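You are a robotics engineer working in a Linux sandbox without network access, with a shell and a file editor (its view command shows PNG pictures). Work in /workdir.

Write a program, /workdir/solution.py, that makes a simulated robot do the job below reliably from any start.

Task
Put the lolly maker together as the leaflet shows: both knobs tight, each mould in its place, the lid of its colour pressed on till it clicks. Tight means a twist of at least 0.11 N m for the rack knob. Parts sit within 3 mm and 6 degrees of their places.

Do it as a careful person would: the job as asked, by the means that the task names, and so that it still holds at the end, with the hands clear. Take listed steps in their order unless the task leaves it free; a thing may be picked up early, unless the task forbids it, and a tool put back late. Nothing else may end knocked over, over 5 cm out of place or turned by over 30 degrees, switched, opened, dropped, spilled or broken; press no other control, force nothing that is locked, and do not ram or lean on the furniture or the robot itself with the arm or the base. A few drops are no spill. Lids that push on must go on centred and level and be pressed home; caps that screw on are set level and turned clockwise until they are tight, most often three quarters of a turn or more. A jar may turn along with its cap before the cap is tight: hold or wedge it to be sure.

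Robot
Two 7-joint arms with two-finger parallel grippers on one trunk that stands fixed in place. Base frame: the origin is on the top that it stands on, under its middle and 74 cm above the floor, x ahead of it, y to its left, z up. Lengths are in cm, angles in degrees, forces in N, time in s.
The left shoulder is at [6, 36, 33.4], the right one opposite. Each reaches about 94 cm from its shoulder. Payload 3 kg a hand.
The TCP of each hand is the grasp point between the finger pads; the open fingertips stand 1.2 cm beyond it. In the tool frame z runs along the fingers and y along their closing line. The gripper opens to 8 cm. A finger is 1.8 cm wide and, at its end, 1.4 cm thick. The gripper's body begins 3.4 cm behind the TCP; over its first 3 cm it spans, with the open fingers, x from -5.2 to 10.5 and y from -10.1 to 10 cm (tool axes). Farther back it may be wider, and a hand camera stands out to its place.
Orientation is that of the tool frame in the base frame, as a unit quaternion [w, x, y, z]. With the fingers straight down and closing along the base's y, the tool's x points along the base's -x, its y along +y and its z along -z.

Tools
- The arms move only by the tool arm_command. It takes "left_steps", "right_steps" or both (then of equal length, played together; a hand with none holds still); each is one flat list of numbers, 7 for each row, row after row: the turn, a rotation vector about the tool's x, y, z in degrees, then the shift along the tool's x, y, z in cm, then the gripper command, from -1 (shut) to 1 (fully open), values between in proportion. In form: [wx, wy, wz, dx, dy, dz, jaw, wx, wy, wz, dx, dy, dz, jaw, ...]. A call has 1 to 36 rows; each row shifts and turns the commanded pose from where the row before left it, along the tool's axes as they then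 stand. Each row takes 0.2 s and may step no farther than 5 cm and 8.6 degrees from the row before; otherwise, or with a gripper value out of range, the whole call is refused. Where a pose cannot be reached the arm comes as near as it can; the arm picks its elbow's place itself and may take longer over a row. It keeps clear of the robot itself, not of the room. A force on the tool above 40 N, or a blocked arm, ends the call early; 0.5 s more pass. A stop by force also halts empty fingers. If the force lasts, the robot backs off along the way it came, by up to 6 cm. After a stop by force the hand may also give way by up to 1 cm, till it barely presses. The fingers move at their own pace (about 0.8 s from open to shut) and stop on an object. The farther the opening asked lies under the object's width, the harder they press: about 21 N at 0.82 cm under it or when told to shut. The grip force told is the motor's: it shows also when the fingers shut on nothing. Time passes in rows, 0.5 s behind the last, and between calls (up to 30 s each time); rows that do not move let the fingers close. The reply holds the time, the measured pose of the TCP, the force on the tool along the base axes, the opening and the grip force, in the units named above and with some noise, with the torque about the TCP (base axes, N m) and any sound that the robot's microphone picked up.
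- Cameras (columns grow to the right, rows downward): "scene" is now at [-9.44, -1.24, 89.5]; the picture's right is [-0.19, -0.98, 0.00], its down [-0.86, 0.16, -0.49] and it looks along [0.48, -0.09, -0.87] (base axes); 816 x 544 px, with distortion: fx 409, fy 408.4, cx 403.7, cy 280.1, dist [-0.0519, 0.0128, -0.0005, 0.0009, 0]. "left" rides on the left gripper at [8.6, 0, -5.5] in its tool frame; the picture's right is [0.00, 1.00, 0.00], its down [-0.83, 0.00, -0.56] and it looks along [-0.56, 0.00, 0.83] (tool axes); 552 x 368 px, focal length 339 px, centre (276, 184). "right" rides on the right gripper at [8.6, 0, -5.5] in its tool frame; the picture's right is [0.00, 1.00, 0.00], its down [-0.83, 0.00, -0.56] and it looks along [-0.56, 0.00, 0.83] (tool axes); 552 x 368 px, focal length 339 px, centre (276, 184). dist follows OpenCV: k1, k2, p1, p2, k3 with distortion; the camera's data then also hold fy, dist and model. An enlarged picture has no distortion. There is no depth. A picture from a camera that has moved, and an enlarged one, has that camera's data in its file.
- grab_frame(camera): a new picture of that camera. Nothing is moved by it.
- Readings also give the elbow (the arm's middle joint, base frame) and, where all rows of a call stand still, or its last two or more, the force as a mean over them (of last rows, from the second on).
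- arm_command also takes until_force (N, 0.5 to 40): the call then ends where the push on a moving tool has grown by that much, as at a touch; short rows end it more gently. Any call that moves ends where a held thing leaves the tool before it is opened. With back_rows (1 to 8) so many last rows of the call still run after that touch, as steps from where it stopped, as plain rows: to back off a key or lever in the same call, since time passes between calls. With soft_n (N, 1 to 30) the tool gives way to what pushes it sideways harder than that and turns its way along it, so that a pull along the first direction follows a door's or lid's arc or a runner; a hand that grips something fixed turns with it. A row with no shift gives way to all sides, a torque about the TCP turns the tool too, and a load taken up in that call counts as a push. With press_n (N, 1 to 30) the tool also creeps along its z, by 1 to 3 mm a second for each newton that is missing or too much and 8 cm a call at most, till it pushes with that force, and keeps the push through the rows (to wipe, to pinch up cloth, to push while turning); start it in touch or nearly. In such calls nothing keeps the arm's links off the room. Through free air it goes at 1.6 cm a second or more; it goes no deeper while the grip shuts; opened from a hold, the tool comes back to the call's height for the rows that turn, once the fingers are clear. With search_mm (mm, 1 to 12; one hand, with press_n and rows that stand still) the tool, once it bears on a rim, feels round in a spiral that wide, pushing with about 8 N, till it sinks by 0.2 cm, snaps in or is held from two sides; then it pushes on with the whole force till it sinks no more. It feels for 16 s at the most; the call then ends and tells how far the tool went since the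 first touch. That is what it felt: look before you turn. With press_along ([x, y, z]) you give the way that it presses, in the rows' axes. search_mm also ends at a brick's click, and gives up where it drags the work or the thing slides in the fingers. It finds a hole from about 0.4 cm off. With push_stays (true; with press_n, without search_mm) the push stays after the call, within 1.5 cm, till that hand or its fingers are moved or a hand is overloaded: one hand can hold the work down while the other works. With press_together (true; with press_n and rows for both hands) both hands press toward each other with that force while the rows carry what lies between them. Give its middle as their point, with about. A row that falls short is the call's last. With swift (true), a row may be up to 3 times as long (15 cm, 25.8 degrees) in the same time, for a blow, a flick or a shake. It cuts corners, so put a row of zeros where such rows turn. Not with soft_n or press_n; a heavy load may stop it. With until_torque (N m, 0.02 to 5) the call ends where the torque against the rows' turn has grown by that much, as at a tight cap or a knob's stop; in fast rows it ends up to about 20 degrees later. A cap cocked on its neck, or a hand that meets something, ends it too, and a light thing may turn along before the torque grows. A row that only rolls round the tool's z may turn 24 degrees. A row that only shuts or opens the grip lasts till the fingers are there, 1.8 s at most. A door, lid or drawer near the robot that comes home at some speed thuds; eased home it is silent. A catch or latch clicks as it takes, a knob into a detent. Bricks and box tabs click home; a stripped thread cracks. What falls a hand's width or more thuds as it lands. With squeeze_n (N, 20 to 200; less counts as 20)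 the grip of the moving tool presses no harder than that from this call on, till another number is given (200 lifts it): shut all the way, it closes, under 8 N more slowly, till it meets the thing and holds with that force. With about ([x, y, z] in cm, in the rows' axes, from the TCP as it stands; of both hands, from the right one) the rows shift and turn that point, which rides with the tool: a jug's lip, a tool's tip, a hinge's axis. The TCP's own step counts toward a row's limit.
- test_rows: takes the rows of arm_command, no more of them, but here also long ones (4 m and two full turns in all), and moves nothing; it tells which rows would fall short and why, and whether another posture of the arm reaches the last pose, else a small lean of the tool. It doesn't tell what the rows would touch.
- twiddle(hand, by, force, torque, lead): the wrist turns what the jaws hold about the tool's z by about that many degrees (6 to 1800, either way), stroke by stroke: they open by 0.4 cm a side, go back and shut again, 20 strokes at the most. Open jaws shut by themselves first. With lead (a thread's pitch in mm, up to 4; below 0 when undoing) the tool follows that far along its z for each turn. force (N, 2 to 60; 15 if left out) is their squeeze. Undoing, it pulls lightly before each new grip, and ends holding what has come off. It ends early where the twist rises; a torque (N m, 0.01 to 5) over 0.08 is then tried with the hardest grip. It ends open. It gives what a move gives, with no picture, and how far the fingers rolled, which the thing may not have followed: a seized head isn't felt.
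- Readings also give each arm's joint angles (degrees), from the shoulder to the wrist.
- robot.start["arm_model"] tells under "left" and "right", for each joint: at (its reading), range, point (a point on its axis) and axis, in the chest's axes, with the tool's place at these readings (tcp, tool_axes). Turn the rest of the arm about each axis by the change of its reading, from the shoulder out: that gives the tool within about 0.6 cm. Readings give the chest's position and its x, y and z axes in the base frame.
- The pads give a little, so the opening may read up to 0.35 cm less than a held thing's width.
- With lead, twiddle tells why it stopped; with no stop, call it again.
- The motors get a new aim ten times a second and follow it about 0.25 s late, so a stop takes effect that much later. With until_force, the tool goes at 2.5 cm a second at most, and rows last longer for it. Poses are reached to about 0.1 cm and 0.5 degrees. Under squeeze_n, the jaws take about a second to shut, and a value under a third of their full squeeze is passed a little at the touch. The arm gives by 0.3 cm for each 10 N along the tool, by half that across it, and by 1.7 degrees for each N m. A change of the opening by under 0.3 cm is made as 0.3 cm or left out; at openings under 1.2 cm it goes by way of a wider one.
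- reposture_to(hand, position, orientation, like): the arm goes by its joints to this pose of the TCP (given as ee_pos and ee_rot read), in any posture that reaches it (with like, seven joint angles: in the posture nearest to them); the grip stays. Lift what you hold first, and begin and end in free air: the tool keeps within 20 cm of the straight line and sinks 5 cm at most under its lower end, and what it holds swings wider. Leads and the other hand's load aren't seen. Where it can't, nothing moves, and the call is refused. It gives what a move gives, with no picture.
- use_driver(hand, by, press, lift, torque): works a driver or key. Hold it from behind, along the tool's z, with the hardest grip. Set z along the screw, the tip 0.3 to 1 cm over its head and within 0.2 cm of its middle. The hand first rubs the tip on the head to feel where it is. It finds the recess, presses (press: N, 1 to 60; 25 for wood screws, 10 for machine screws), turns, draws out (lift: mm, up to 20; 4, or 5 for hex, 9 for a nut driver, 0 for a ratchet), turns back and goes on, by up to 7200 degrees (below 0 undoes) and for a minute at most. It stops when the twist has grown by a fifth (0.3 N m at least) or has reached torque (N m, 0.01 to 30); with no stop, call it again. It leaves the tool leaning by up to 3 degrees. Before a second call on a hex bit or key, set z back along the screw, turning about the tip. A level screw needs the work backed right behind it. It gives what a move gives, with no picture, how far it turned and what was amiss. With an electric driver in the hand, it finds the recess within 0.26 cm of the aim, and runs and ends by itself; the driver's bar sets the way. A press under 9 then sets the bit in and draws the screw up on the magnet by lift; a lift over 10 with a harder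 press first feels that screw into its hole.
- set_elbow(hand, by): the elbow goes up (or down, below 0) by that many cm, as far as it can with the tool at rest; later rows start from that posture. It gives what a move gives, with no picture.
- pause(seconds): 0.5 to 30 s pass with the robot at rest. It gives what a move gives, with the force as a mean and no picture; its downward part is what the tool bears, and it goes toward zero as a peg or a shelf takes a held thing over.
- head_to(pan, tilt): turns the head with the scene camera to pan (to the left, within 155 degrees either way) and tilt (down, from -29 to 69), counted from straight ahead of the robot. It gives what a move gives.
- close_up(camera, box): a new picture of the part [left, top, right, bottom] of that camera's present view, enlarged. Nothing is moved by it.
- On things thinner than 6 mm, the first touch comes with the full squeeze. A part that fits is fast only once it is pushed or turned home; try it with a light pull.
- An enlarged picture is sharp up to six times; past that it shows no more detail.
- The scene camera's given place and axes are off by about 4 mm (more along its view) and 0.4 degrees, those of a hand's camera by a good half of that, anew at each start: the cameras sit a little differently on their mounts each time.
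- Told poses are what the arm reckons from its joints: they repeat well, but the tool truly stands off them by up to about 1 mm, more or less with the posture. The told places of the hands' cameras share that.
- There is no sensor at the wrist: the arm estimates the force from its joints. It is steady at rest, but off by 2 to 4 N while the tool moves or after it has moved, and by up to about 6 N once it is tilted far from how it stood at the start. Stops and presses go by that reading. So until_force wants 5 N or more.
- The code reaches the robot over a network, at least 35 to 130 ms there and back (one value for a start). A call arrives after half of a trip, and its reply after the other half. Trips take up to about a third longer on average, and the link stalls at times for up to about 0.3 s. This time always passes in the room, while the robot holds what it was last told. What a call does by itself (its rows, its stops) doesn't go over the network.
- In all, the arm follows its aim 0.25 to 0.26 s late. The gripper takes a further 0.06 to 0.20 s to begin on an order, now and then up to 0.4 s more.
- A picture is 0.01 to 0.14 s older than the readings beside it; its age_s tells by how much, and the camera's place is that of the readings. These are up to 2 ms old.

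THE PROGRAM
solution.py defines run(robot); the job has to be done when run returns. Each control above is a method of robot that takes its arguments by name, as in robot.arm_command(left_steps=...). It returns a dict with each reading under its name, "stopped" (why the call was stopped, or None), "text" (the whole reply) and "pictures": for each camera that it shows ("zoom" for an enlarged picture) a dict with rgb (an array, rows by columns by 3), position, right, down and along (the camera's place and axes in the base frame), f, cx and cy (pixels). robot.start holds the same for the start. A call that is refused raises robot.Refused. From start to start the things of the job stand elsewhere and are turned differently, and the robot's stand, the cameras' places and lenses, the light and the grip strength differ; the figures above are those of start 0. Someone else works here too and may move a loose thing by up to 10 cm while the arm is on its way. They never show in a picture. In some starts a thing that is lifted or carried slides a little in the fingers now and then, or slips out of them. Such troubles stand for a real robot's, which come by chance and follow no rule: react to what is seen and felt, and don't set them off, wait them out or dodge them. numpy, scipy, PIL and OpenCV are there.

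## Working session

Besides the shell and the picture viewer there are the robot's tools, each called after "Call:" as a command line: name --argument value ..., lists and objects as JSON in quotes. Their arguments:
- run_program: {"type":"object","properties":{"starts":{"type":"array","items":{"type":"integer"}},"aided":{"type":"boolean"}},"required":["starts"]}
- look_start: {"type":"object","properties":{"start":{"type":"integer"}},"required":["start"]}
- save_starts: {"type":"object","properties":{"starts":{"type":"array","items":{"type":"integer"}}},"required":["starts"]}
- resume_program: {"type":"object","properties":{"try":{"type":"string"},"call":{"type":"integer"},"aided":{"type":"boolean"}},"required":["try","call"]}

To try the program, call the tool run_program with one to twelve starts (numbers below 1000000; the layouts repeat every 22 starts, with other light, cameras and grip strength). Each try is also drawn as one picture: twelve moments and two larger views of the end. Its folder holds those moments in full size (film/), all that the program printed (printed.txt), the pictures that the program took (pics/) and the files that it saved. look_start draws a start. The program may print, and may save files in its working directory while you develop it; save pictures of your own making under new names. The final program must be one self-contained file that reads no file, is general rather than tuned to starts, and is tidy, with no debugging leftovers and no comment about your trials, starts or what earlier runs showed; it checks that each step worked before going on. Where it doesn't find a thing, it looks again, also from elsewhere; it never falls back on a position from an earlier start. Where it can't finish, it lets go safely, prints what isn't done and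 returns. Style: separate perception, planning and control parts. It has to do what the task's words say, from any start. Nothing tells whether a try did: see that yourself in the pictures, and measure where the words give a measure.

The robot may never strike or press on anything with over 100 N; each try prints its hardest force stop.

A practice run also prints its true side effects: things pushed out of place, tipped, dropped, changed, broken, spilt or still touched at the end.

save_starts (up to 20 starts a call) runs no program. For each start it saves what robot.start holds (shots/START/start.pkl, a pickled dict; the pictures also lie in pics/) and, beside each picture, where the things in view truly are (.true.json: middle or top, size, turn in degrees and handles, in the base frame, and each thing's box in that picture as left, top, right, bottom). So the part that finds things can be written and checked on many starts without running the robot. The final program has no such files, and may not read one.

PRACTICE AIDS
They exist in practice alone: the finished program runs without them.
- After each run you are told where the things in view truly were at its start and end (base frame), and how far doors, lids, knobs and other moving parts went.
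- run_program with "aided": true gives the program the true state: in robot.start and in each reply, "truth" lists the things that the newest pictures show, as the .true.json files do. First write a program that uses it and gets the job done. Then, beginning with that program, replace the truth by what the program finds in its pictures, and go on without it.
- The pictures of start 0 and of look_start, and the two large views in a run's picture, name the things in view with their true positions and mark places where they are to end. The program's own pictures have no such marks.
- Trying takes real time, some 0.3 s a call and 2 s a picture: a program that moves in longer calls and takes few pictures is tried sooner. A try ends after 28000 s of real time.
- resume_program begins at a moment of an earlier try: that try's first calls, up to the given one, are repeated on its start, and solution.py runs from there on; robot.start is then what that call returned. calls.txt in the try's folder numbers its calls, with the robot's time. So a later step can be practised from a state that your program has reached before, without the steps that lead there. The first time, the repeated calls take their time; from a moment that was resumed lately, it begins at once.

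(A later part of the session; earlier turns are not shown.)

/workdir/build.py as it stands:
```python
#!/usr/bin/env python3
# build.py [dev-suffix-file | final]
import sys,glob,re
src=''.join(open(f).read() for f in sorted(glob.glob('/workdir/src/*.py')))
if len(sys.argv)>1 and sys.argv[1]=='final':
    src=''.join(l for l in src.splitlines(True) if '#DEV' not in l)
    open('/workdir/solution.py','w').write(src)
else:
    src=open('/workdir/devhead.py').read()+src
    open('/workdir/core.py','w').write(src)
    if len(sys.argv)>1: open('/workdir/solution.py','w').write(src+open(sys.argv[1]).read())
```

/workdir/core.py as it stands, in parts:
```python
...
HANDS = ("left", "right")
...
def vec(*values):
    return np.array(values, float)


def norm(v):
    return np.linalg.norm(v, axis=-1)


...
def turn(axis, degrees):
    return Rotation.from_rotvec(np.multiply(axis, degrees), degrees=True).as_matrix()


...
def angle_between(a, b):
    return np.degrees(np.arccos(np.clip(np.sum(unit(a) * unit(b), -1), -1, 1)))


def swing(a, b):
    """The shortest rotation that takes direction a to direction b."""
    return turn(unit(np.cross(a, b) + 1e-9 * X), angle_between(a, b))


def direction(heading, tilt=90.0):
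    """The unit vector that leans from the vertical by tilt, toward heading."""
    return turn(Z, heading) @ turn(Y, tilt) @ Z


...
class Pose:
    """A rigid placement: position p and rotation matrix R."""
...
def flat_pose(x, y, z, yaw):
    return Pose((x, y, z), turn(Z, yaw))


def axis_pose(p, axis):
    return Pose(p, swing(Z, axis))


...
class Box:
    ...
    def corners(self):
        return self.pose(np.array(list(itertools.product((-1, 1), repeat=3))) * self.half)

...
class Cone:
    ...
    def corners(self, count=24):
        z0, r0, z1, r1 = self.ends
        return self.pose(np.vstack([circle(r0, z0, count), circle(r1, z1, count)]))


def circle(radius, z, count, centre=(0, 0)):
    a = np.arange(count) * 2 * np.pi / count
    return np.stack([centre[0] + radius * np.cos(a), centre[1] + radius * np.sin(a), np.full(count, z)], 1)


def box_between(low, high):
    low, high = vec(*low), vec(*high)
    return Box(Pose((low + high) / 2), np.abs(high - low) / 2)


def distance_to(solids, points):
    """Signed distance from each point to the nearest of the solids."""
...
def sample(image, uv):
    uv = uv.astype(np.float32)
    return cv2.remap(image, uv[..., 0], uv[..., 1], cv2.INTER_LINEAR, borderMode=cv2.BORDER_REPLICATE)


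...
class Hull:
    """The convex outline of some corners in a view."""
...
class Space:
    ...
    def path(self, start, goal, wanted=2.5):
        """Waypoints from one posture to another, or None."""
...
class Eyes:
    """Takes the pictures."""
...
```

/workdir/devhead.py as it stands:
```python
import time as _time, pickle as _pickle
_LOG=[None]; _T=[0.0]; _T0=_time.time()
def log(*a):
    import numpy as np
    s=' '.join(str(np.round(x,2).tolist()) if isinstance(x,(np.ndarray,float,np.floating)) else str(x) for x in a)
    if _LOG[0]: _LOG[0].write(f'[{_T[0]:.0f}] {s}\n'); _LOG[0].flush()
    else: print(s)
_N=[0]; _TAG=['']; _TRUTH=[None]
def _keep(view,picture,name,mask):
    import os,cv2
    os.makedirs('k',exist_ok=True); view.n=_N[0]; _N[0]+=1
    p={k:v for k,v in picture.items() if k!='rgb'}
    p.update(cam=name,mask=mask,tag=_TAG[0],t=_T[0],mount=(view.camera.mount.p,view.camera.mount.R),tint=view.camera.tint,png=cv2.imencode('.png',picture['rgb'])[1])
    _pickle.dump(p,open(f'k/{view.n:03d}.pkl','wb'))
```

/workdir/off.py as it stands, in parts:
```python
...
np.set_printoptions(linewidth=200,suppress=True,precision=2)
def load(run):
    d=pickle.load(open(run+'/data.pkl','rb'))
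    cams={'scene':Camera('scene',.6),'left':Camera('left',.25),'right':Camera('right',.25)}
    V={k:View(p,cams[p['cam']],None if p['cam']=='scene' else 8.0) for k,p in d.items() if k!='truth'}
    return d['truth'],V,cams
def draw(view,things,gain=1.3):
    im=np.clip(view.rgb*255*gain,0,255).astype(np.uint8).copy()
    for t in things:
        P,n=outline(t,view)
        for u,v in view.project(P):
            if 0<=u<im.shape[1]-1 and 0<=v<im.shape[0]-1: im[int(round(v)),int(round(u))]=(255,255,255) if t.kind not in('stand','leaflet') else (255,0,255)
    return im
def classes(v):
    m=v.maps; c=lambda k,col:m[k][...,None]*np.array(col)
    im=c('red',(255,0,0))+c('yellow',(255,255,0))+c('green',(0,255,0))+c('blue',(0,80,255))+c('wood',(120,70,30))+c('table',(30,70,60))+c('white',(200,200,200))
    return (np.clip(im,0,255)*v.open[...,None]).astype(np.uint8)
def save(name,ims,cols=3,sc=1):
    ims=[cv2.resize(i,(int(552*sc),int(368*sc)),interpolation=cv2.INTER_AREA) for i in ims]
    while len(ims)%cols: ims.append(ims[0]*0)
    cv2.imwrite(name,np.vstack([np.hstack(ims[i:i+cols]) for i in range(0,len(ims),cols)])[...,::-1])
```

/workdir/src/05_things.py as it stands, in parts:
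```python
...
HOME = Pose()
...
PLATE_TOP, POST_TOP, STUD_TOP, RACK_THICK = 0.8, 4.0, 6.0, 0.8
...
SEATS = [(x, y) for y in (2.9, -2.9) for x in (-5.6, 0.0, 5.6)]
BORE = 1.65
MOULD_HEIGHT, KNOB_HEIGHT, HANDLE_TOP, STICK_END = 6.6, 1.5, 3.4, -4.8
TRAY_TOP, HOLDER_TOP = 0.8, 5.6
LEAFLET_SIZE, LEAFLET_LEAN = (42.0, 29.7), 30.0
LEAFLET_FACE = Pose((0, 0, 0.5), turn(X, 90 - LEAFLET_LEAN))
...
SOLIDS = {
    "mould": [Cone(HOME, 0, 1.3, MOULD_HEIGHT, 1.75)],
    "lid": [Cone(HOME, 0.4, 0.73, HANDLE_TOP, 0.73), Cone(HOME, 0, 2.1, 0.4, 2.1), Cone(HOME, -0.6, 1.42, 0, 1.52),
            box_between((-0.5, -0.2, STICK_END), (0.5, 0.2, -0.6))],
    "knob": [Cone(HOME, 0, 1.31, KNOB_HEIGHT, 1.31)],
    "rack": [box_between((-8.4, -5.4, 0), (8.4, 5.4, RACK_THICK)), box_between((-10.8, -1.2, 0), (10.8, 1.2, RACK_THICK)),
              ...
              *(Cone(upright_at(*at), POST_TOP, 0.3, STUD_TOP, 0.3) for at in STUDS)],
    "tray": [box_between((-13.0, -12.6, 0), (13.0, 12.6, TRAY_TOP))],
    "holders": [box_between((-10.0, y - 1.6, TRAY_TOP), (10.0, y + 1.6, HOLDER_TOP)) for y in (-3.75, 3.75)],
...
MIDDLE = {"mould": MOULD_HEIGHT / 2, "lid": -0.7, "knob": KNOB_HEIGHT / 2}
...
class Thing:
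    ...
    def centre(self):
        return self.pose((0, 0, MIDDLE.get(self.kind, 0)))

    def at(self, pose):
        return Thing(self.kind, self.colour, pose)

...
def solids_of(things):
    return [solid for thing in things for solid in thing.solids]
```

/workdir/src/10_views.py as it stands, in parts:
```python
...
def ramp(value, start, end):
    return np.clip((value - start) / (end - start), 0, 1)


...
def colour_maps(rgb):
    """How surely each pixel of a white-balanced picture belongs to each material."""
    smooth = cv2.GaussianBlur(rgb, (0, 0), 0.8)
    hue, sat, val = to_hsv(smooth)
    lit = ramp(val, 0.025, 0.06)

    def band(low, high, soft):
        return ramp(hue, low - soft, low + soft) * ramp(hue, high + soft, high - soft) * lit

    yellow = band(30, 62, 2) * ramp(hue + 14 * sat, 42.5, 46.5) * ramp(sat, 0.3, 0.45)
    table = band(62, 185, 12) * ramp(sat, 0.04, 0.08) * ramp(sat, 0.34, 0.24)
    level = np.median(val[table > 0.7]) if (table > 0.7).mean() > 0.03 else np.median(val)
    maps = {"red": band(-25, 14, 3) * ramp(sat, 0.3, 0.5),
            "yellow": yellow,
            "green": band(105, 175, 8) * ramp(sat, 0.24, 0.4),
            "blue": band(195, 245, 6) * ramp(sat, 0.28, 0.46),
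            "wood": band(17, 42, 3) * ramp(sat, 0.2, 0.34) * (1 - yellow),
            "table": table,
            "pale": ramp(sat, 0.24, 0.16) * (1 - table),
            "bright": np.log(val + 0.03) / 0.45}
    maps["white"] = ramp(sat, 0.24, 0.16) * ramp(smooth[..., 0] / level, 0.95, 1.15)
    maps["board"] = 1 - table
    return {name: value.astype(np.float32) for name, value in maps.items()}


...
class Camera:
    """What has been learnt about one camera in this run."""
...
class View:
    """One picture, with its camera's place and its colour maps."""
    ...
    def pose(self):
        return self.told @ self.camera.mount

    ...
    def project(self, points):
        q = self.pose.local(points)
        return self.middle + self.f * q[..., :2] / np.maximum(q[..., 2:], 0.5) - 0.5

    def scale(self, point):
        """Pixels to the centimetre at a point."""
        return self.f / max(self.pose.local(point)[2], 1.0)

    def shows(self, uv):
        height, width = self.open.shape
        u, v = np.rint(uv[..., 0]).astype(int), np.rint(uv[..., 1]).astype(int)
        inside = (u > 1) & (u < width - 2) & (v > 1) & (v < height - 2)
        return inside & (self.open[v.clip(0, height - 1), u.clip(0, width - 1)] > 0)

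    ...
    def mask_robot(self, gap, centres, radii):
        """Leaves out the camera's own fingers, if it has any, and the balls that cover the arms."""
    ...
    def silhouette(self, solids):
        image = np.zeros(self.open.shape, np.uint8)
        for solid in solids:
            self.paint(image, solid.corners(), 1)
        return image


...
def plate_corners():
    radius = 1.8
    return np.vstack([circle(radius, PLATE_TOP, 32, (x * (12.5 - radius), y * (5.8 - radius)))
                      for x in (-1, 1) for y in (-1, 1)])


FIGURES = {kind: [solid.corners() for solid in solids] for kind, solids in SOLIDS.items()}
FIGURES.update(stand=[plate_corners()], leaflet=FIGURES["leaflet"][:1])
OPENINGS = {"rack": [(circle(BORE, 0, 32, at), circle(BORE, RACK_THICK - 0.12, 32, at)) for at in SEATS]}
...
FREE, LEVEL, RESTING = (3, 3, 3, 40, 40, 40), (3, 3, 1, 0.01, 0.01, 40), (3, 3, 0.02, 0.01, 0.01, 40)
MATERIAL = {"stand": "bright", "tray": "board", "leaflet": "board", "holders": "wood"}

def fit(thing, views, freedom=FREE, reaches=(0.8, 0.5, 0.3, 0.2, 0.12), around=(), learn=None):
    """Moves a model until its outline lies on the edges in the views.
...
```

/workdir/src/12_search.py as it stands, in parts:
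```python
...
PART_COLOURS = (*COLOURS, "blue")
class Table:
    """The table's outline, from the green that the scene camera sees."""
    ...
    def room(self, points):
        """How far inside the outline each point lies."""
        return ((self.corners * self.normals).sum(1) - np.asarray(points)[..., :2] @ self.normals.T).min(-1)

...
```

```bash
cd /workdir; for r in runs/019*; do echo $r; grep 'begin\|end\|spots\|no path\|STOP\|left.,' $r/log.txt | cut -c1-170; ls $r/k | wc -l; done
```

```text
runs/019_start22
[0] begin 1798738942.18
[6] spots [[22.37, -15.94], [76.03, 28.76], [52.5, -12.0], [72.5, 4.0], [32.4, -34.8]]
[6] ['left', 'left', 'right', 'left', 'right']
18
runs/019_start25
[0] begin 1798738941.64
[8] spots [[20.02, -21.75], [71.64, 23.64], [64.62, 4.15], [51.0, -16.5], [23.4, -6.0], [28.8, 24.0], [61.0, 38.0], [85.0, 23.0], [12.0, 12.0], [24.0, -39.0]]
[8] ['left', 'left', 'left', 'right', 'left', 'left', 'left', 'left', 'left', 'right']
[171] end 1798739070.8 real 129.57
34
runs/019_start26
[0] begin 1798738941.87
[5] spots [[24.92, -17.67], [75.38, 29.0], [49.2, -18.6], [59.5, 3.0], [27.0, 26.4], [67.5, 42.0], [12.0, -18.0], [75.0, 9.0]]
[5] ['left', 'left', 'right', 'left', 'left', 'left', 'right', 'left']
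[159] end 1798739061.28 real 119.88
31
runs/019_start30
[0] begin 1798738955.67
[6] spots [[21.0, -15.16], [77.65, 25.15], [45.86, -19.57], [61.0, -8.0], [61.8, 11.4], [25.5, -33.0], [36.0, 22.5], [21.0, -3.0]]
[6] ['left', 'left', 'right', 'right', 'left', 'right', 'left', 'right']
[125] end 1798739048.67 real 93.59
28
runs/019_start35
[0] begin 1798738956.4
[6] spots [[25.29, -16.86], [76.38, 24.0], [47.82, -19.59], [65.0, -5.0], [12.0, -18.0], [87.0, 30.0]]
[6] ['right', 'left', 'right', 'right', 'right', 'left']
[145] end 1798739067.57 real 111.72
35
runs/019_start36
[0] begin 1798738942.39
[7] spots [[22.5, -17.89], [78.0, 30.82], [44.47, -21.0], [63.0, 46.5], [21.0, -36.0], [24.0, -6.0], [30.0, 18.0], [36.0, -33.0], [54.0, -9.0], [66.0, 12.0]]
[7] ['left', 'left', 'right', 'left', 'right', 'left', 'left', 'right', 'right', 'left']
[171] end 1798739073.59 real 131.56
37
```

```bash
cd /workdir
python3 - <<'EOF'
s=open('/workdir/off.py').read()
a=s.index('def load'); b=s.index('def draw')
s=s[:a]+'''def load(run,only=None,mounts=False):
    import os
    cams={'scene':Camera('scene',.6),'left':Camera('left',.25),'right':Camera('right',.25)}; V=[]
    for n,f in enumerate(sorted(glob.glob(run+'/k/*.pkl'))):
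        if only is not None and n not in only: continue
        p=pickle.load(open(f,'rb')); p['rgb']=cv2.imdecode(p['png'],1); c=cams[p['cam']]
        if mounts: c.mount=Pose(*p['mount']); c.tint=p['tint']; c.slack=.05 if norm(c.mount.p)>0 else c.slack
        v=View(p,c); v.mask_robot(*p['mask']); v.tag,v.n,v.t=p['tag'],n,p['t']; V.append(v)
    return (pickle.load(open(run+'/truth.pkl','rb')) if os.path.exists(run+'/truth.pkl') else None),V,cams
def pic(v,gain=1.3): return np.clip(v.rgb*255*gain,0,255).astype(np.uint8)
'''+s[b:].replace("+c('white',(200,200,200))","+c('white',(200,200,200))+c('slate',(90,0,110))")
open('/workdir/off.py','w').write(s)
s=open('/workdir/src/10_views.py').read()
s=s.replace('''            "pale": ramp(sat, 0.24, 0.16) * (1 - table),
''','')
s=s.replace('''    maps["white"] = ramp(sat, 0.24, 0.16) * ramp(smooth[..., 0] / level, 0.95, 1.15)
''','''    grey = ramp(sat, 0.26, 0.18) * (1 - table)
    maps["white"], maps["slate"] = grey * ramp(val / level, 0.9, 1.1), grey * ramp(val / level, 1.1, 0.9)
''')
open('/workdir/src/10_views.py','w').write(s)
EOF
./build.py; cat > t3.py <<'EOF'
from off import *
ims=[]
for r,ks in (('25',(1,3)),('35',(1,2)),('36',(1,3)),('26',(2,3))):
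    T,V,c=load(f'runs/019_start{r}',ks)
    for v in V: ims+=[pic(v),classes(v)]
save('v/a.png',ims,4,.7)
EOF
python3 t3.py
```

```text
(no output)
```

View /workdir/v/a.png

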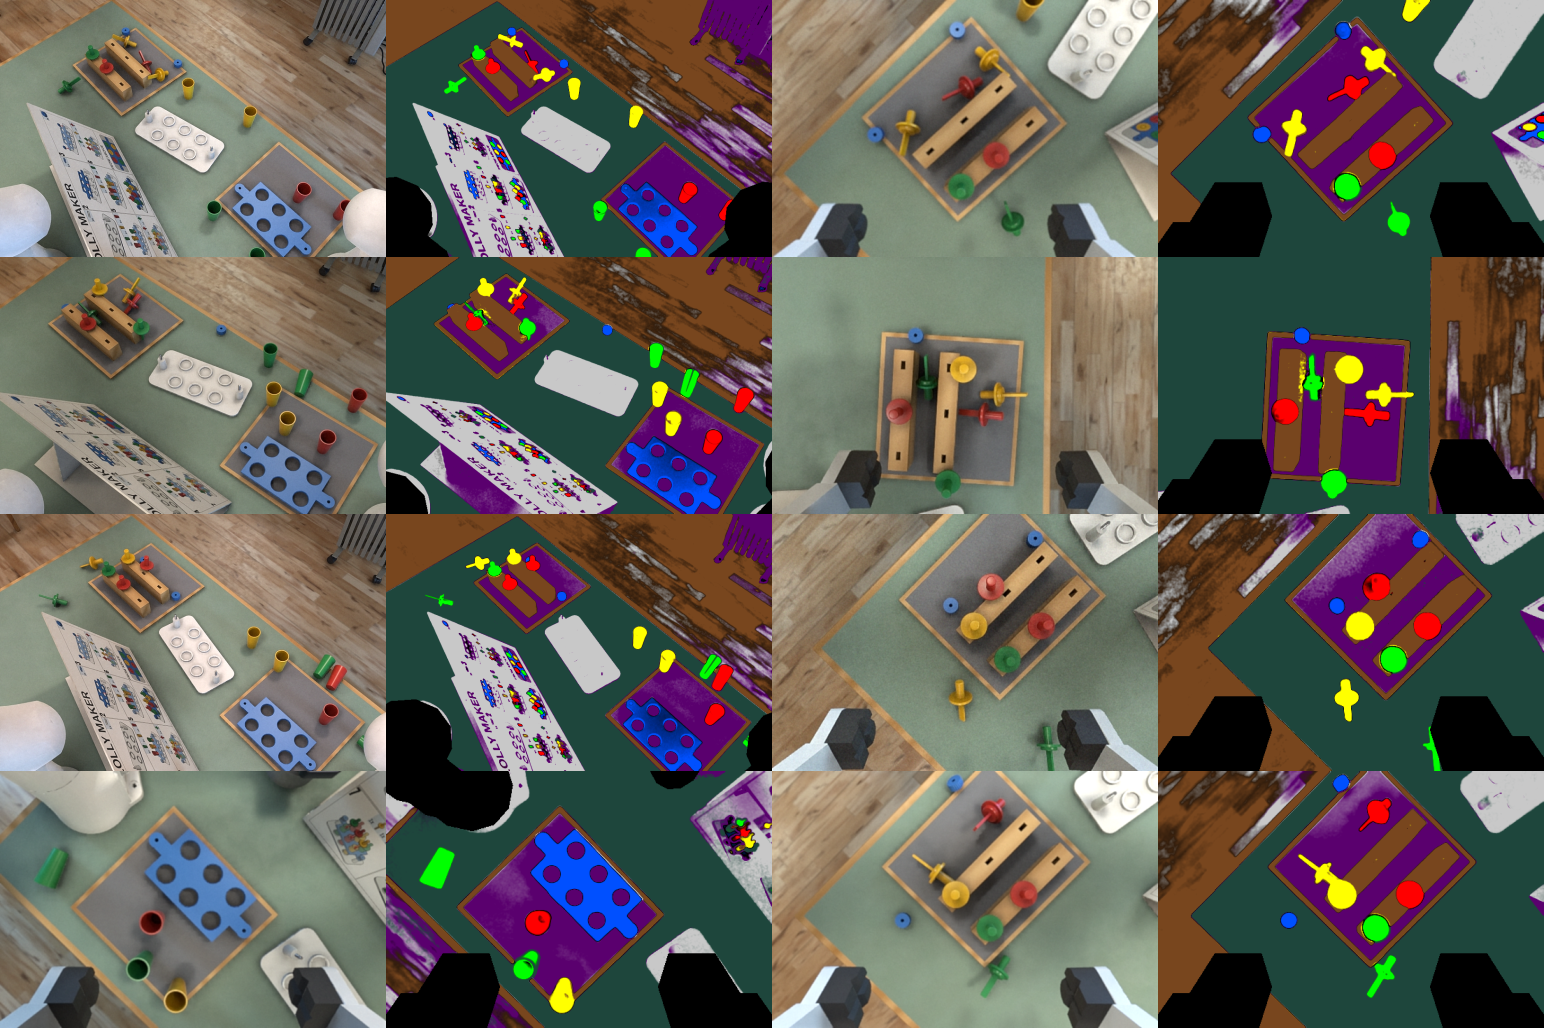

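```bash
cd /workdir && python3 - <<'EOF'
s=open('src/10_views.py').read()
s=s.replace('"blue": band(195, 245, 6) * ramp(sat, 0.28, 0.46)','"blue": band(195, 245, 6) * ramp(sat, 0.24, 0.4)')
s=s.replace('''    maps["white"], maps["slate"] = grey * ramp(val / level, 0.9, 1.1), grey * ramp(val / level, 1.1, 0.9)
    maps["board"] = 1 - table
''','''    maps.update(grey=grey, white=grey * ramp(val / level, 1.0, 1.2), slate=grey * ramp(val / level, 1.3, 1.1),
                paper=1 - table)
''')
s=s.replace('''FIGURES.update(stand=[plate_corners()], leaflet=FIGURES["leaflet"][:1])''','''FIGURES.update(stand=[plate_corners()], leaflet=FIGURES["leaflet"][:1],
               tray=[Box(Pose((0, 0, TRAY_TOP)), (*(TRAY_HALF - TRAY_RIM), 0)).corners()])''')
s=s.replace('''MATERIAL = {"stand": "bright", "tray": "board", "leaflet": "board", "holders": "wood"}''','''MATERIAL = {"stand": "bright", "tray": "grey", "leaflet": "paper", "holders": "wood"}''')
open('src/10_views.py','w').write(s)
s=open('src/05_things.py').read()
s=s.replace("TRAY_TOP, HOLDER_TOP = 0.8, 5.6\n","TRAY_TOP, TRAY_HALF, TRAY_RIM, HOLDER_TOP = 0.8, vec(13.0, 13.0), 0.8, 5.6\n")
s=s.replace('"tray": [box_between((-13.0, -12.6, 0), (13.0, 12.6, TRAY_TOP))]','"tray": [box_between((*-TRAY_HALF, 0), (*TRAY_HALF, TRAY_TOP))]')
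open('src/05_things.py','w').write(s)
EOF
cat >> src/12_search.py <<'EOF'


def evidence(view, material, known=()):
    """Per pixel, the evidence for and against a material; what may merely hide it counts as neither."""
    covers = [name for name in (*PART_COLOURS, "wood") if name != material and (name != "wood" or material in PART_COLOURS)]
    fresh = view.open * (1 - cv2.dilate(view.silhouette(solids_of(known)), np.ones((3, 3), np.uint8)))
    found = view.maps[material]
    return np.dstack([found * fresh, np.clip(1 - found - 0.85 * sum(view.maps[name] for name in covers), 0, 1) * view.open])


class Area:
    """A grid of cells over part of the table, on which the views' evidence is added up."""

    def __init__(self, corners, cell):
        self.low, self.cell = np.min(corners, 0)[:2], cell
        self.size = tuple(int(n) + 1 for n in np.ptp(corners, axis=0)[:2] / cell)

    def votes(self, views, images, z):
        total = 0
        for view, image in zip(views, images):
            lens = np.array([[view.f, 0, view.middle[0] - 0.5], [0, view.f, view.middle[1] - 0.5], [0, 0, 1]])
            plane = np.transpose([self.cell * X, self.cell * Y, vec(*self.low, z) - view.pose.p])
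            total = total + cv2.warpPerspective(image, lens @ view.pose.R.T @ plane, self.size,
                                                flags=cv2.INTER_LINEAR | cv2.WARP_INVERSE_MAP)
        return total[..., 0], total[..., 1]

    def place(self, row, column):
        return self.low + self.cell * np.stack([column, row], -1)


def level_template(solids, z, holes=()):
    """Points inside the solids at one height, and points just outside them."""
    points = np.stack(np.meshgrid(*[np.arange(-16, 16.1, 0.5)] * 2, [z]), -1).reshape(-1, 3)
    gap = distance_to([Box(Pose(solid.pose.p * (1, 1, 0)), (*solid.half[:2], 99)) for solid in solids], points)
    for hole in holes:
        gap = np.maximum(gap, BORE - norm(points[:, :2] - hole))
    return points[gap < -0.2], points[(gap > 0.2) & (gap < 1.3)]


def leaflet_template():
    def rows(across, up):
        return LEAFLET_FACE(np.array([(x, y, 0) for x in across for y in up]))
    heights = (2, 9, 16, 23, 28.5)
    return rows(range(-20, 21), heights), np.vstack([rows(range(-20, 21, 2), [31.5]), rows((-24, -23, 23, 24), heights)])


# For each large thing: its material, its template, and the angle after which it looks the same.
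TEMPLATES = {"stand": ("white", level_template(SOLIDS["stand"][:1], PLATE_TOP), 180),
             "rack": ("blue", level_template(SOLIDS["rack"][:2], RACK_THICK, SEATS), 180),
             "tray": ("grey", level_template([Box(HOME, (*(TRAY_HALF - TRAY_RIM), 0))], TRAY_TOP), 90),
             "holders": ("wood", level_template(SOLIDS["holders"], HOLDER_TOP), 180),
             "leaflet": ("grey", leaflet_template(), 360)}


def views_of(point, views, most=6):
    """The views that show a point best."""
    showing = [view for view in views if view.shows(view.project(point[None]))[0]]
    return sorted(showing, key=lambda view: -view.scale(point))[:most]


def find_large(kind, views, table, count=1, heights=(0.0,), around=()):
    """Fits of a large thing at the places where its template matches best."""
    material, (inside, outside), period = TEMPLATES[kind]
    area = Area(table.corners, 1.0 if kind == "leaflet" else 0.5)
    images = [evidence(view, material) for view in views]
    points = np.vstack([inside, outside])
    weights = np.repeat([0.5 / len(inside), -0.5 / len(outside)], [len(inside), len(outside)])
    half = int(norm(points[:, :2]).max() / area.cell) + 1
    best, how = np.full(area.size[::-1], -9.0), np.zeros((*area.size[::-1], 2))
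    for height in heights:
        levels = {z: area.votes(views, images, z + height) for z in np.unique(points[:, 2])}
        for yaw in np.arange(0, period, 3):
            cells = np.rint(points @ turn(Z, yaw).T / area.cell).astype(int) + half
            score = 0
            for z, (yes, no) in levels.items():
                kernel, here = np.zeros((2 * half + 1,) * 2, np.float32), points[:, 2] == z
                np.add.at(kernel, (cells[here, 1], cells[here, 0]), weights[here])
                score = score + cv2.filter2D((yes - no) / (yes + no + 0.5), -1, kernel, borderType=cv2.BORDER_CONSTANT)
            how[score > best] = height, yaw
            best = np.maximum(best, score)
    places = area.place(*np.indices(best.shape))
    best[table.room(places) < 0] = -9
    fits = []
    for _ in range(count):
        peak = np.unravel_index(best.argmax(), best.shape)
        log("  large", kind, places[peak], how[peak], best[peak])  #DEV
        if best[peak] > 0.25:
            thing = Thing(kind, material, flat_pose(*places[peak], *how[peak]))
            fits.append(fit(thing, views if kind == "leaflet" else views_of(thing.centre, views),
                            LEVEL if kind == "rack" else RESTING, (1.2, 0.8, 0.5, 0.3, 0.2), around))
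        best[norm(places - places[peak]) < 20] = -9
    return fits


def rings(*radii_and_heights):
    return np.vstack([circle(radius, z, 6 if radius else 1) for radius, z in radii_and_heights])


# For each small part: points inside it, points just outside it, and the tilts at which to look for it.
PROBES = {"mould": (rings((0.9, 0.5), (1.1, 3.3), (1.3, 6.1)),
                    rings((2.3, 1.0), (2.6, 5.6), (0, -1.0), (0, 7.6)), (0, 25, 55, 78, 90, 180)),
          "lid": (rings((1.6, 0.2), *((0, z) for z in (3, 2.2, 1.4, 0.2, -1, -1.8, -2.6, -3.4, -4.2))),
                  rings((2.0, 2.6), (1.8, -3.0), (3.0, 0.2), (0, 4.6), (0, -6.0)), (0, 15, 45, 70, 85, 100, 115, 130, 155)),
          "knob": (rings((0.9, 0.35), (0.9, 1.15)), rings((2.1, 0.75), (0, -0.9), (0, 2.4)), (0, 30, 60, 90))}


def guesses(kind, volume, area, anchors, count):
    """The poses of a part that agree best with the voted volume, all different."""
    inside, outside, tilts = PROBES[kind]
    points = np.vstack([inside, outside]) - (0, 0, MIDDLE[kind] * (kind != "lid"))
    weights = np.repeat([1 / len(inside), -0.35 / len(outside)], [len(inside), len(outside)])
    axes = np.array([direction(heading, tilt) for tilt in tilts for heading in range(0, 360, 20 if tilt % 180 else 360)])
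    offsets = np.rint([points @ swing(Z, axis).T / area.cell for axis in axes]).astype(int)[..., ::-1]
    pad = np.abs(offsets).max()
    padded = np.pad(volume, pad, constant_values=-1)
    strides = np.array(padded.strides) // padded.itemsize
    starts = (anchors + pad) @ strides
    scores = np.array([padded.ravel()[starts[:, None] + offset @ strides] @ weights for offset in offsets])
    places = np.column_stack([area.place(anchors[:, 1], anchors[:, 2]), (anchors[:, 0] + 0.5) * area.cell])
    found = []
    for _ in range(count):
        a, k = np.unravel_index(scores.argmax(), scores.shape)
        if scores[a, k] < 0.2:
            break
        found.append(axis_pose(places[k] - axes[a] * MIDDLE[kind] * (kind != "lid"), axes[a]))
        scores[np.ix_(angle_between(axes, axes[a]) < 40, norm(places - places[k]) < 2.2)] = -9
    return found


def is_possible(part, others):
    """Whether a part could be there, above the table and not inside something else."""
    inside = PROBES[part.kind][0]
    points = part.pose(inside[inside[:, 2] > 0] if part.kind == "lid" and part.pose.tilt < 20 else inside)
    return points[:, 2].min() > -0.2 and distance_to(solids_of(others), points).min() > -0.3


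def explained(part, views, images):
    """How much fresh colour (square cm, summed over the views) the part accounts for, and what share of it that is."""
    gain = size = 0.0
    for view, image in zip(views, images):
        if view.shows(view.project(part.centre[None]))[0]:
            yes, no = image[view.silhouette(part.solids) > 0].sum(0) / view.scale(part.centre) ** 2
            gain, size = gain + yes - 1.5 * no, size + yes + no + 1.0
    return gain, gain / max(size, 1e-6)


def find_parts(views, corners, table, known, remembered=()):
    """The moulds, lids and knobs over the area between the corners, apart from the known things.

    Remembered parts compete with fresh guesses, and are kept as they were where no view shows them.
    """
    area, found = Area(corners, 0.5), []
    on_table = table.room(area.place(*np.indices(area.size[::-1]))) > -3
    for colour in PART_COLOURS:
        own = [part for part in remembered if part.colour == colour]
        tried, fits, fresh = [], [], own
        for _ in range(6):
            others = [*known, *found]
            same = [thing for thing in others if thing.colour == colour or thing.kind == "leaflet"]
            images = [evidence(view, colour, same) for view in views]
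            yes, no = np.swapaxes([area.votes(views, images, z) for z in np.arange(0.25, 11, 0.5)], 0, 1)
            volume = np.maximum((yes - 2.5 * no) / (yes + no + 0.7), -1)
            anchors = np.argwhere((volume > 0.25) & (yes > 1.2) & on_table)
            anchors = anchors[::len(anchors) // 4000 + 1]
            for kind in (("knob",) if colour == "blue" else ("mould", "lid")) if len(anchors) else ():
                fresh = fresh + [Thing(kind, colour, pose) for pose in guesses(kind, volume, area, anchors, 6)]
            for guess in fresh:
                if not any(guess.kind == old.kind and norm(guess.centre - old.centre) < 0.6
                           and angle_between(guess.pose.axis, old.pose.axis) < 10 for old in tried):
                    tried.append(guess)
                    fits.append(fit(guess, views_of(guess.centre, views, 5), around=solids_of(others)))
            fresh = []
            rated = [(*explained(f.thing, views, images), f) for f in fits if f.support > 0.3 and is_possible(f.thing, others)]
            rated = [(gain * (0.5 + f.support), f, share) for gain, share, f in rated if gain > 6 and share > 0.4]
            if not rated:
                break
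            _, best, _share = max(rated, key=lambda entry: entry[0])
            log("  part", best.thing, best.thing.centre, "tilt", best.thing.pose.tilt, "gain", _, "share", _share, "sup", best.support, len(anchors), len(fits)) if _VERB[0] else 0  #DEV
            found.append(best.thing)
        found += [part for part in own if is_possible(part, found) and explained(part, views, images)[1] > -0.2]
    return found
EOF
echo "_VERB=[0]" >> devhead.py; ./build.py
cat > t4.py <<'EOF'
from off import *
import sys,core
def cmp(T,parts):
    out=[]; used=set()
    for t in T[2:]:
        c=vec(*t['centre']); k=[p for p in parts if p.kind in t['name'] and (p.colour in t['name'] or p.kind=='knob')]
        p=min(k,key=lambda p:norm(p.centre-c),default=None)
        if p is None or norm(p.centre-c)>.45 or abs(p.pose.tilt-t['tilt'])>6: out.append(f"BAD {t['name']} {c} T{t['tilt']} got {p and p.centre} {p and round(p.pose.tilt)}")
        if p is not None and norm(p.centre-c)<3: used.add(p)
    return out+[f'EXTRA {p} {p.centre} {p.pose.tilt:.0f}' for p in parts if p not in used]
def world(r,verbose=True):
    T,V,cams=load(r); t0=time.time()
    table=Table(V[0]); sv=[v for v in V if v.tag=='survey']
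    big=[]
    for kind,n,hs in (('leaflet',1,(0,)),('stand',1,(0,)),('rack',1,(1.8,)),('holders',1,(0,)),('tray',2,(0,))):
        for f in find_large(kind,sv+[V[0]]*(kind=='leaflet'),table,n,hs):
            big.append(f.thing)
            if verbose: print(kind,f.thing.pose.p,round(f.thing.pose.yaw,1),'sup %.2f'%f.support,end=' | ')
    S=big[1]; t1=time.time()
    for h in HANDS:
        vs=[v for v in V if v.tag=='cal' and v.camera.name==h]
        if len(vs)>3: f=fit(S,vs,(3,3,.1,.05,.05,40),(.8,.5,.3,.2,.12,.1,.1),learn=cams[h]); cams[h].slack=.08; S=f.thing
    big[1]=S
    fit(S,[sv[0]],(.03,)*3+(.03,)*3,learn=cams['scene']); cams['scene'].slack=.25
    parts=find_parts(sv,table.corners,table,big)
    if verbose: print('\n',r,'time %.1f %.1f'%(t1-t0,time.time()-t1),*cmp(T,parts),sep='\n  ')
    return T,V,table,big,parts
if __name__=='__main__':
    core.log=lambda *a:None if a[0]=='  large' else print(*a)
    core._VERB[0]=len(sys.argv)==2
    ims=[]
    for r in sys.argv[1:]:
        T,V,table,big,parts=world(f'runs/019_start{r}')
        ims+=[draw(v,big+parts) for v in V[1:4]]
    save('v/a.png',ims[:6],3,.9)
EOF
python3 t4.py 35 26 25 30 36 22
```

```text
leaflet [27.11 13.78  0.  ] 35.3 sup 0.10 | stand [49.1   1.46  0.  ] 59.2 sup 0.99 | rack [ 21.6  -15.8    1.88] 47.7 sup 0.83 | holders [68.69 25.76 -0.01] 41.3 sup 0.80 | tray [ 26.71 -19.82   0.01] 47.9 sup 0.67 | tray [49.67  1.49 -0.  ] 10.6 sup 0.04 | 

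  runs/019_start35
  time 2.4 7.1
  BAD yellow lolly mould [ 40.6 -15.6   4.1] T0 got [ 40.7  -15.74   5.38] 1
  BAD green lolly mould [ 52.7 -16.8   3.3] T0 got [ 52.89 -17.08   4.47] 6
  BAD rack knob [76.5 36.7  1.6] T0 got [76.36 36.57  2.07] 101
  BAD rack knob [64.8 -5.5  0.8] T0 got [64.64 -5.5   1.11] 64
  BAD green lolly lid [72.7 29.8  3.1] T115 got [63.35 15.04  5.85] 2
  BAD green lolly lid [63.4 15.3  5.4] T8 got [63.35 15.04  5.85] 2
  BAD red lolly lid [66.1 28.9  5.5] T0 got [66.42 28.06  6.26] 3
leaflet [26.04 15.7   0.  ] 37.0 sup 0.38 | stand [42.92  5.84  0.  ] 35.5 sup 0.90 | rack [ 22.48 -16.29   1.76] 44.1 sup 0.80 | holders [66.34 22.97  0.01] 44.9 sup 0.61 | tray [ 27.36 -20.63  -0.  ] 44.0 sup 0.62 | tray [42.68  5.76  0.  ] 80.6 sup 0.06 | 

  runs/019_start26
  time 2.7 8.8
  BAD green lolly mould [ 19.3 -42.2   1.5] T86 got [ 35.8  -26.25   4.02] 9
  BAD green lolly mould [ 35.5 -26.1   4.1] T0 got [ 35.8  -26.25   4.02] 9
  BAD red lolly mould [ 54.6 -17.1   3.3] T0 got [ 54.75 -17.21   2.86] 1
  BAD rack knob [76.8  8.6  1.2] T39 got [76.97  8.64  1.22] 50
  BAD rack knob [86.4 32.6  0.8] T0 got [86.47 32.67  0.9 ] 67
leaflet [27.3  12.86  0.  ] 30.3 sup 0.62 | stand [45.49  4.54 -0.  ] 56.8 sup 0.93 | rack [ 21.24 -19.6    1.81] 43.9 sup 0.82 | holders [69.07 24.71  0.01] 42.3 sup 0.83 | tray [ 26.07 -23.83  -0.  ] 44.0 sup 0.71 | tray [45.54  4.28  0.  ] 10.1 sup 0.05 | 

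  runs/019_start25
  time 2.3 9.8
  BAD red lolly mould [ 22.3 -36.5   4.1] T0 got [ 22.44 -36.72   3.73] 3
  BAD rack knob [87.  24.4  1.6] T0 got [87.09 24.23  1.65] 65
  BAD rack knob [72.6  6.   1.6] T0 got [72.62  5.8   1.48] 69
  BAD green lolly lid [71.8 32.4  5.5] T0 got None None
  BAD green lolly lid [62.9 39.2  2.3] T115 got None None
  BAD red lolly lid [66.2 27.3  5.5] T0 got [66.39 27.39  5.46] 10
leaflet [31.8  21.02  0.  ] 39.3 sup 0.13 | stand [42.5   6.22 -0.01] 65.9 sup 0.99 | rack [ 19.97 -13.1    1.85] 46.0 sup 0.81 | holders [68.12 24.44 -0.01] 44.7 sup 0.66 | tray [ 24.33 -17.86  -0.  ] 46.0 sup 0.60 | tray [44.74  4.33  0.  ] 43.0 sup 0.04 | 

  runs/019_start30
  time 2.1 9.1
  BAD red lolly mould [ 25.8 -30.3   4.1] T0 got [ 25.91 -30.57   3.37] 3
  BAD rack knob [86.8 21.2  1.6] T0 got [86.64 21.15  2.  ] 73
  BAD rack knob [80.2 13.2  1.6] T0 got [80.3  13.15  1.59] 16
leaflet [29.66 14.    0.  ] 31.8 sup 0.61 | stand [46.35  5.85  0.01] 33.3 sup 0.99 | rack [ 22.28 -15.42   1.8 ] 44.6 sup 0.82 | holders [66.29 22.94  0.01] 44.8 sup 0.63 | tray [ 26.75 -20.24   0.01] 44.5 sup 0.62 | tray [48.72  4.42  0.  ] 59.8 sup 0.04 | 

  runs/019_start36
  time 2.4 9.8
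  BAD yellow lolly mould [ 49.7 -10.4   3.3] T0 got [ 49.48 -10.44   4.53] 177
  BAD green lolly mould [ 19.5 -38.8   1.5] T86 got [ 42.06 -29.81   1.41] 85
  BAD rack knob [80.6 24.2  1.6] T0 got [80.58 24.26  1.88] 70
  BAD green lolly lid [71.4 33.2  5.5] T0 got [71.6  33.48  5.9 ] 14
  BAD green lolly lid [63.2 50.   2.3] T115 got [71.6  33.48  5.9 ] 14
leaflet [27.77 19.47  0.  ] 41.9 sup 0.15 | stand [46.39  0.46 -0.01] 39.5 sup 0.95 | rack [ 22.05 -17.39   1.44] 44.9 sup 0.78 | holders [67.26 24.1  -0.01] 47.2 sup 0.64 | tray [ 26.86 -21.66  -0.  ] 45.0 sup 0.59 | tray [46.69  0.9   0.  ] 85.2 sup 0.05 | 

  runs/019_start22
  time 2.3 5.9
  BAD green lolly mould [18.2 -7.6  3.3] T0 got [ 31.18 -35.12   3.78] 1
  BAD red lolly mould [ 29.1 -42.7   1.5] T86 got [ 28.19 -24.99   4.21] 2
  BAD rack knob [78.  12.1  1.6] T0 got [78.26 12.45  2.1 ] 96
  BAD rack knob [80.3 17.7  1.6] T0 got [80.46 17.91  2.15] 108
  BAD red lolly lid [70.6 22.2  5.5] T0 got [71.   22.52  5.66] 12
  BAD yellow lolly lid [71.3  1.1  2.3] T115 got [71.65  1.43  2.71] 114
  BAD green lolly lid [70.2 32.8  5.5] T0 got [70.78 32.82  6.22] 11
  BAD green lolly lid [77.  33.   3.1] T115 got [70.78 32.82  6.22] 11
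  BAD red lolly lid [65.1 27.3  5.5] T0 got [65.6  27.66  5.89] 5
  BAD yellow lolly lid [75.7 27.7  5.5] T0 got [75.93 28.07  6.01] 1
```

View /workdir/v/a.png

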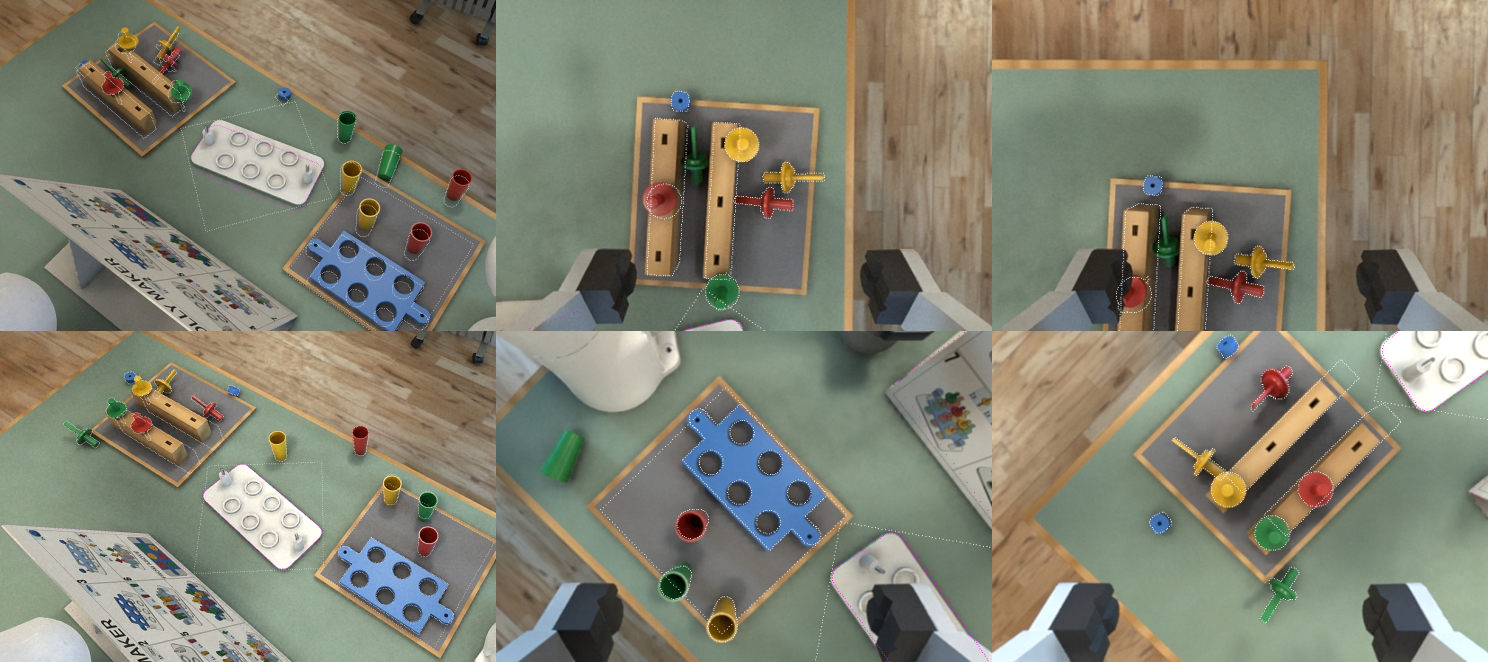

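```bash
cd /workdir && cat > t5.py <<'EOF'
from off import *
import core; core.log=lambda *a:None
ims=[]
for r in ('25','30'):
    T,V,c=load(f'runs/019_start{r}'); table=Table(V[0]); sv=[v for v in V if v.tag=='survey']
    L=find_large('leaflet',sv+[V[0]],table)[0].thing
    lv=[v for v in V if v.tag=='leaflet'][0]
    def dr(v):
        im=pic(v).copy()
        for s in L.solids: cv2.polylines(im,[np.rint(Hull(v,s.corners()).uv).astype(np.int32)],True,(255,0,255),1)
        return im
    ims+=[cv2.resize(dr(V[0])[230:500,60:465],(552,368)),dr(lv)]
save('v/a.png',ims,2,1.2)
EOF
python3 t5.py; python3 - <<'EOF'
import json,glob
seen=set()
for f in sorted(glob.glob('/workdir/shots/*/pics/*.true.json')):
    for t in json.load(open(f))['things']:
        if 'board' in t['name'] or 'leaflet' in t['name']:
            k=(t['name'],tuple(t['size']))
            if k not in seen: seen.add(k); print(f[15:18],t)
EOF
```

```text
(no output)
```

View /workdir/v/a.png

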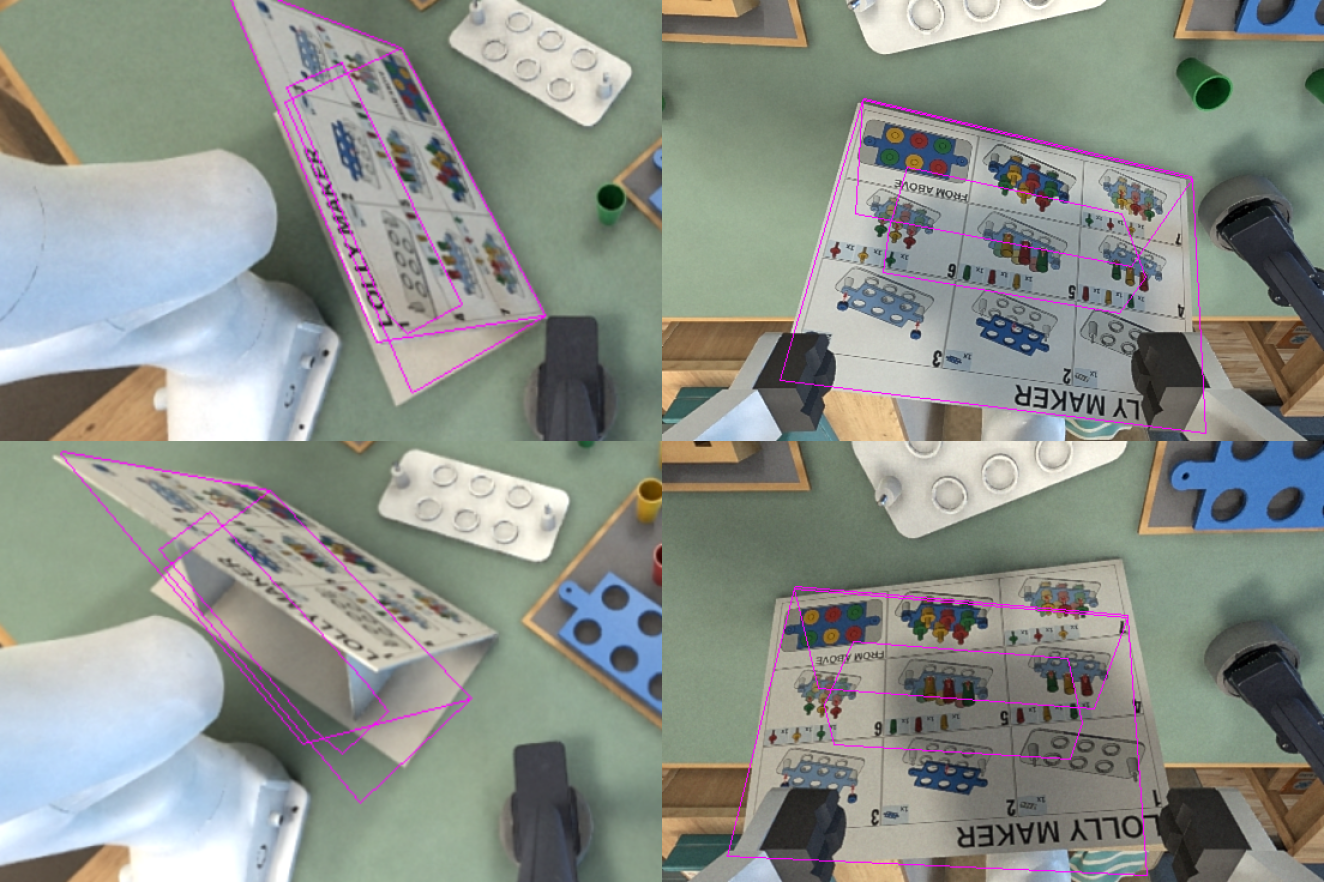

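```bash
cd /workdir && cat > t5.py <<'EOF'
from off import *
import core; core.log=lambda *a:None
def rect(v,F,z,name,half=16,s=20):
    g=(np.arange(2*half*s)+.5)/s-half; P=F(np.stack(np.meshgrid(g,g,[z]),-1)[:,:,0]); uv=v.project(P)
    return sample(v.maps[name],uv),g
def runs(p,g): 
    b=(p>.5).astype(int); return [round(float(g[i]),2) for i in np.nonzero(np.diff(b))[0]]
for r,k in (('35',2),('36',3),('26',3)):
    T,V,c=load(f'runs/019_start{r}'); table=Table(V[0]); sv=[v for v in V if v.tag=='survey']
    y={'35':41.3,'36':44.8,'26':44.9}[r]; t=[t for t in T if 'red lolly lid'==t['name'] and t['tilt']==0][0]
    F=flat_pose(*t['centre'][:2],0,y)@Pose((0,-7.5,0))
    for z in (.8,5.6):
        m,g=rect(V[k],F,z,'wood')
        print(r,z,'along x',[runs(m[int((16+a)*20)],g) for a in ((-8,) if z<1 else (1,8.4))],'along y',runs(m[:,int((16-4)*20)],g))
for r,k in (('26',2),('36',2),('25',2)):
    T,V,c=load(f'runs/019_start{r}'); table=Table(V[0]); sv=[v for v in V if v.tag=='survey']
    R=find_large('rack',sv,table,1,(1.8,))[0].thing; F=Pose(R.pose.p*(1,1,0),R.pose.R)
    m,g=rect(V[k],F,.8,'wood',22); print(r,'x',runs(m[int((22-12)*20)],g),'y',runs(m[:,int((22+10)*20)],g))
EOF
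python3 t5.py
```

```text
35 0.8 along x [[-13.43, -12.72, 2.18, 2.43, 3.93, 4.07, 12.38, 13.27]] along y [-13.18, -12.38, -1.93, 2.07, 5.52, 10.27, 11.73, 12.57]
35 5.6 along x [[-10.97, -10.57, -10.12, 9.93, 11.68, 12.43], [-11.32, -10.57, -10.07, -2.07, 1.62, 9.88, 11.68, 12.48]] along y [-12.03, -11.32, -2.07, 1.52, 4.57, 8.88, 10.07, 10.88]
36 0.8 along x [[-14.22, -12.82, 12.57, 13.48]] along y [-12.78, -12.03, -1.88, 2.12, 5.98, 10.52, 12.32, 13.18]
36 5.6 along x [[-11.03, 5.27, 9.52, 10.02, 12.18, 13.02], [-11.03, -2.38, 1.82, 5.12, 9.68, 9.98, 12.23, 12.98]] along y [-11.32, -10.68, -1.62, 1.93, 5.27, 9.38, 10.98, 11.73]
26 0.8 along x [[-13.78, -12.97, 8.07, 8.12, 12.68, 13.57]] along y [-13.22, -12.43, -2.12, 1.98, 5.93, 10.43, 12.23, 13.12]
26 5.6 along x [[-11.53, -10.82, -10.32, 5.43, 9.57, 10.12, 11.93, 12.73], [-11.57, -10.88, -10.32, -2.38, 1.77, 5.23, 9.73, 10.02, 11.88, 12.73]] along y [-15.12, -11.57, -10.97, -1.82, 1.77, 5.32, 9.32, 10.93, 11.73]
26 x [-13.72, -12.93, 12.67, 13.58] y [-19.73, -18.77, -14.32, -14.22, 5.62, 6.48]
36 x [-13.43, -12.57, 12.73, 13.52] y [-19.48, -18.68, 5.68, 6.57]
25 x [-13.12, -12.38, 12.98, 13.88] y [-19.73, -18.93, 5.43, 6.38]
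```

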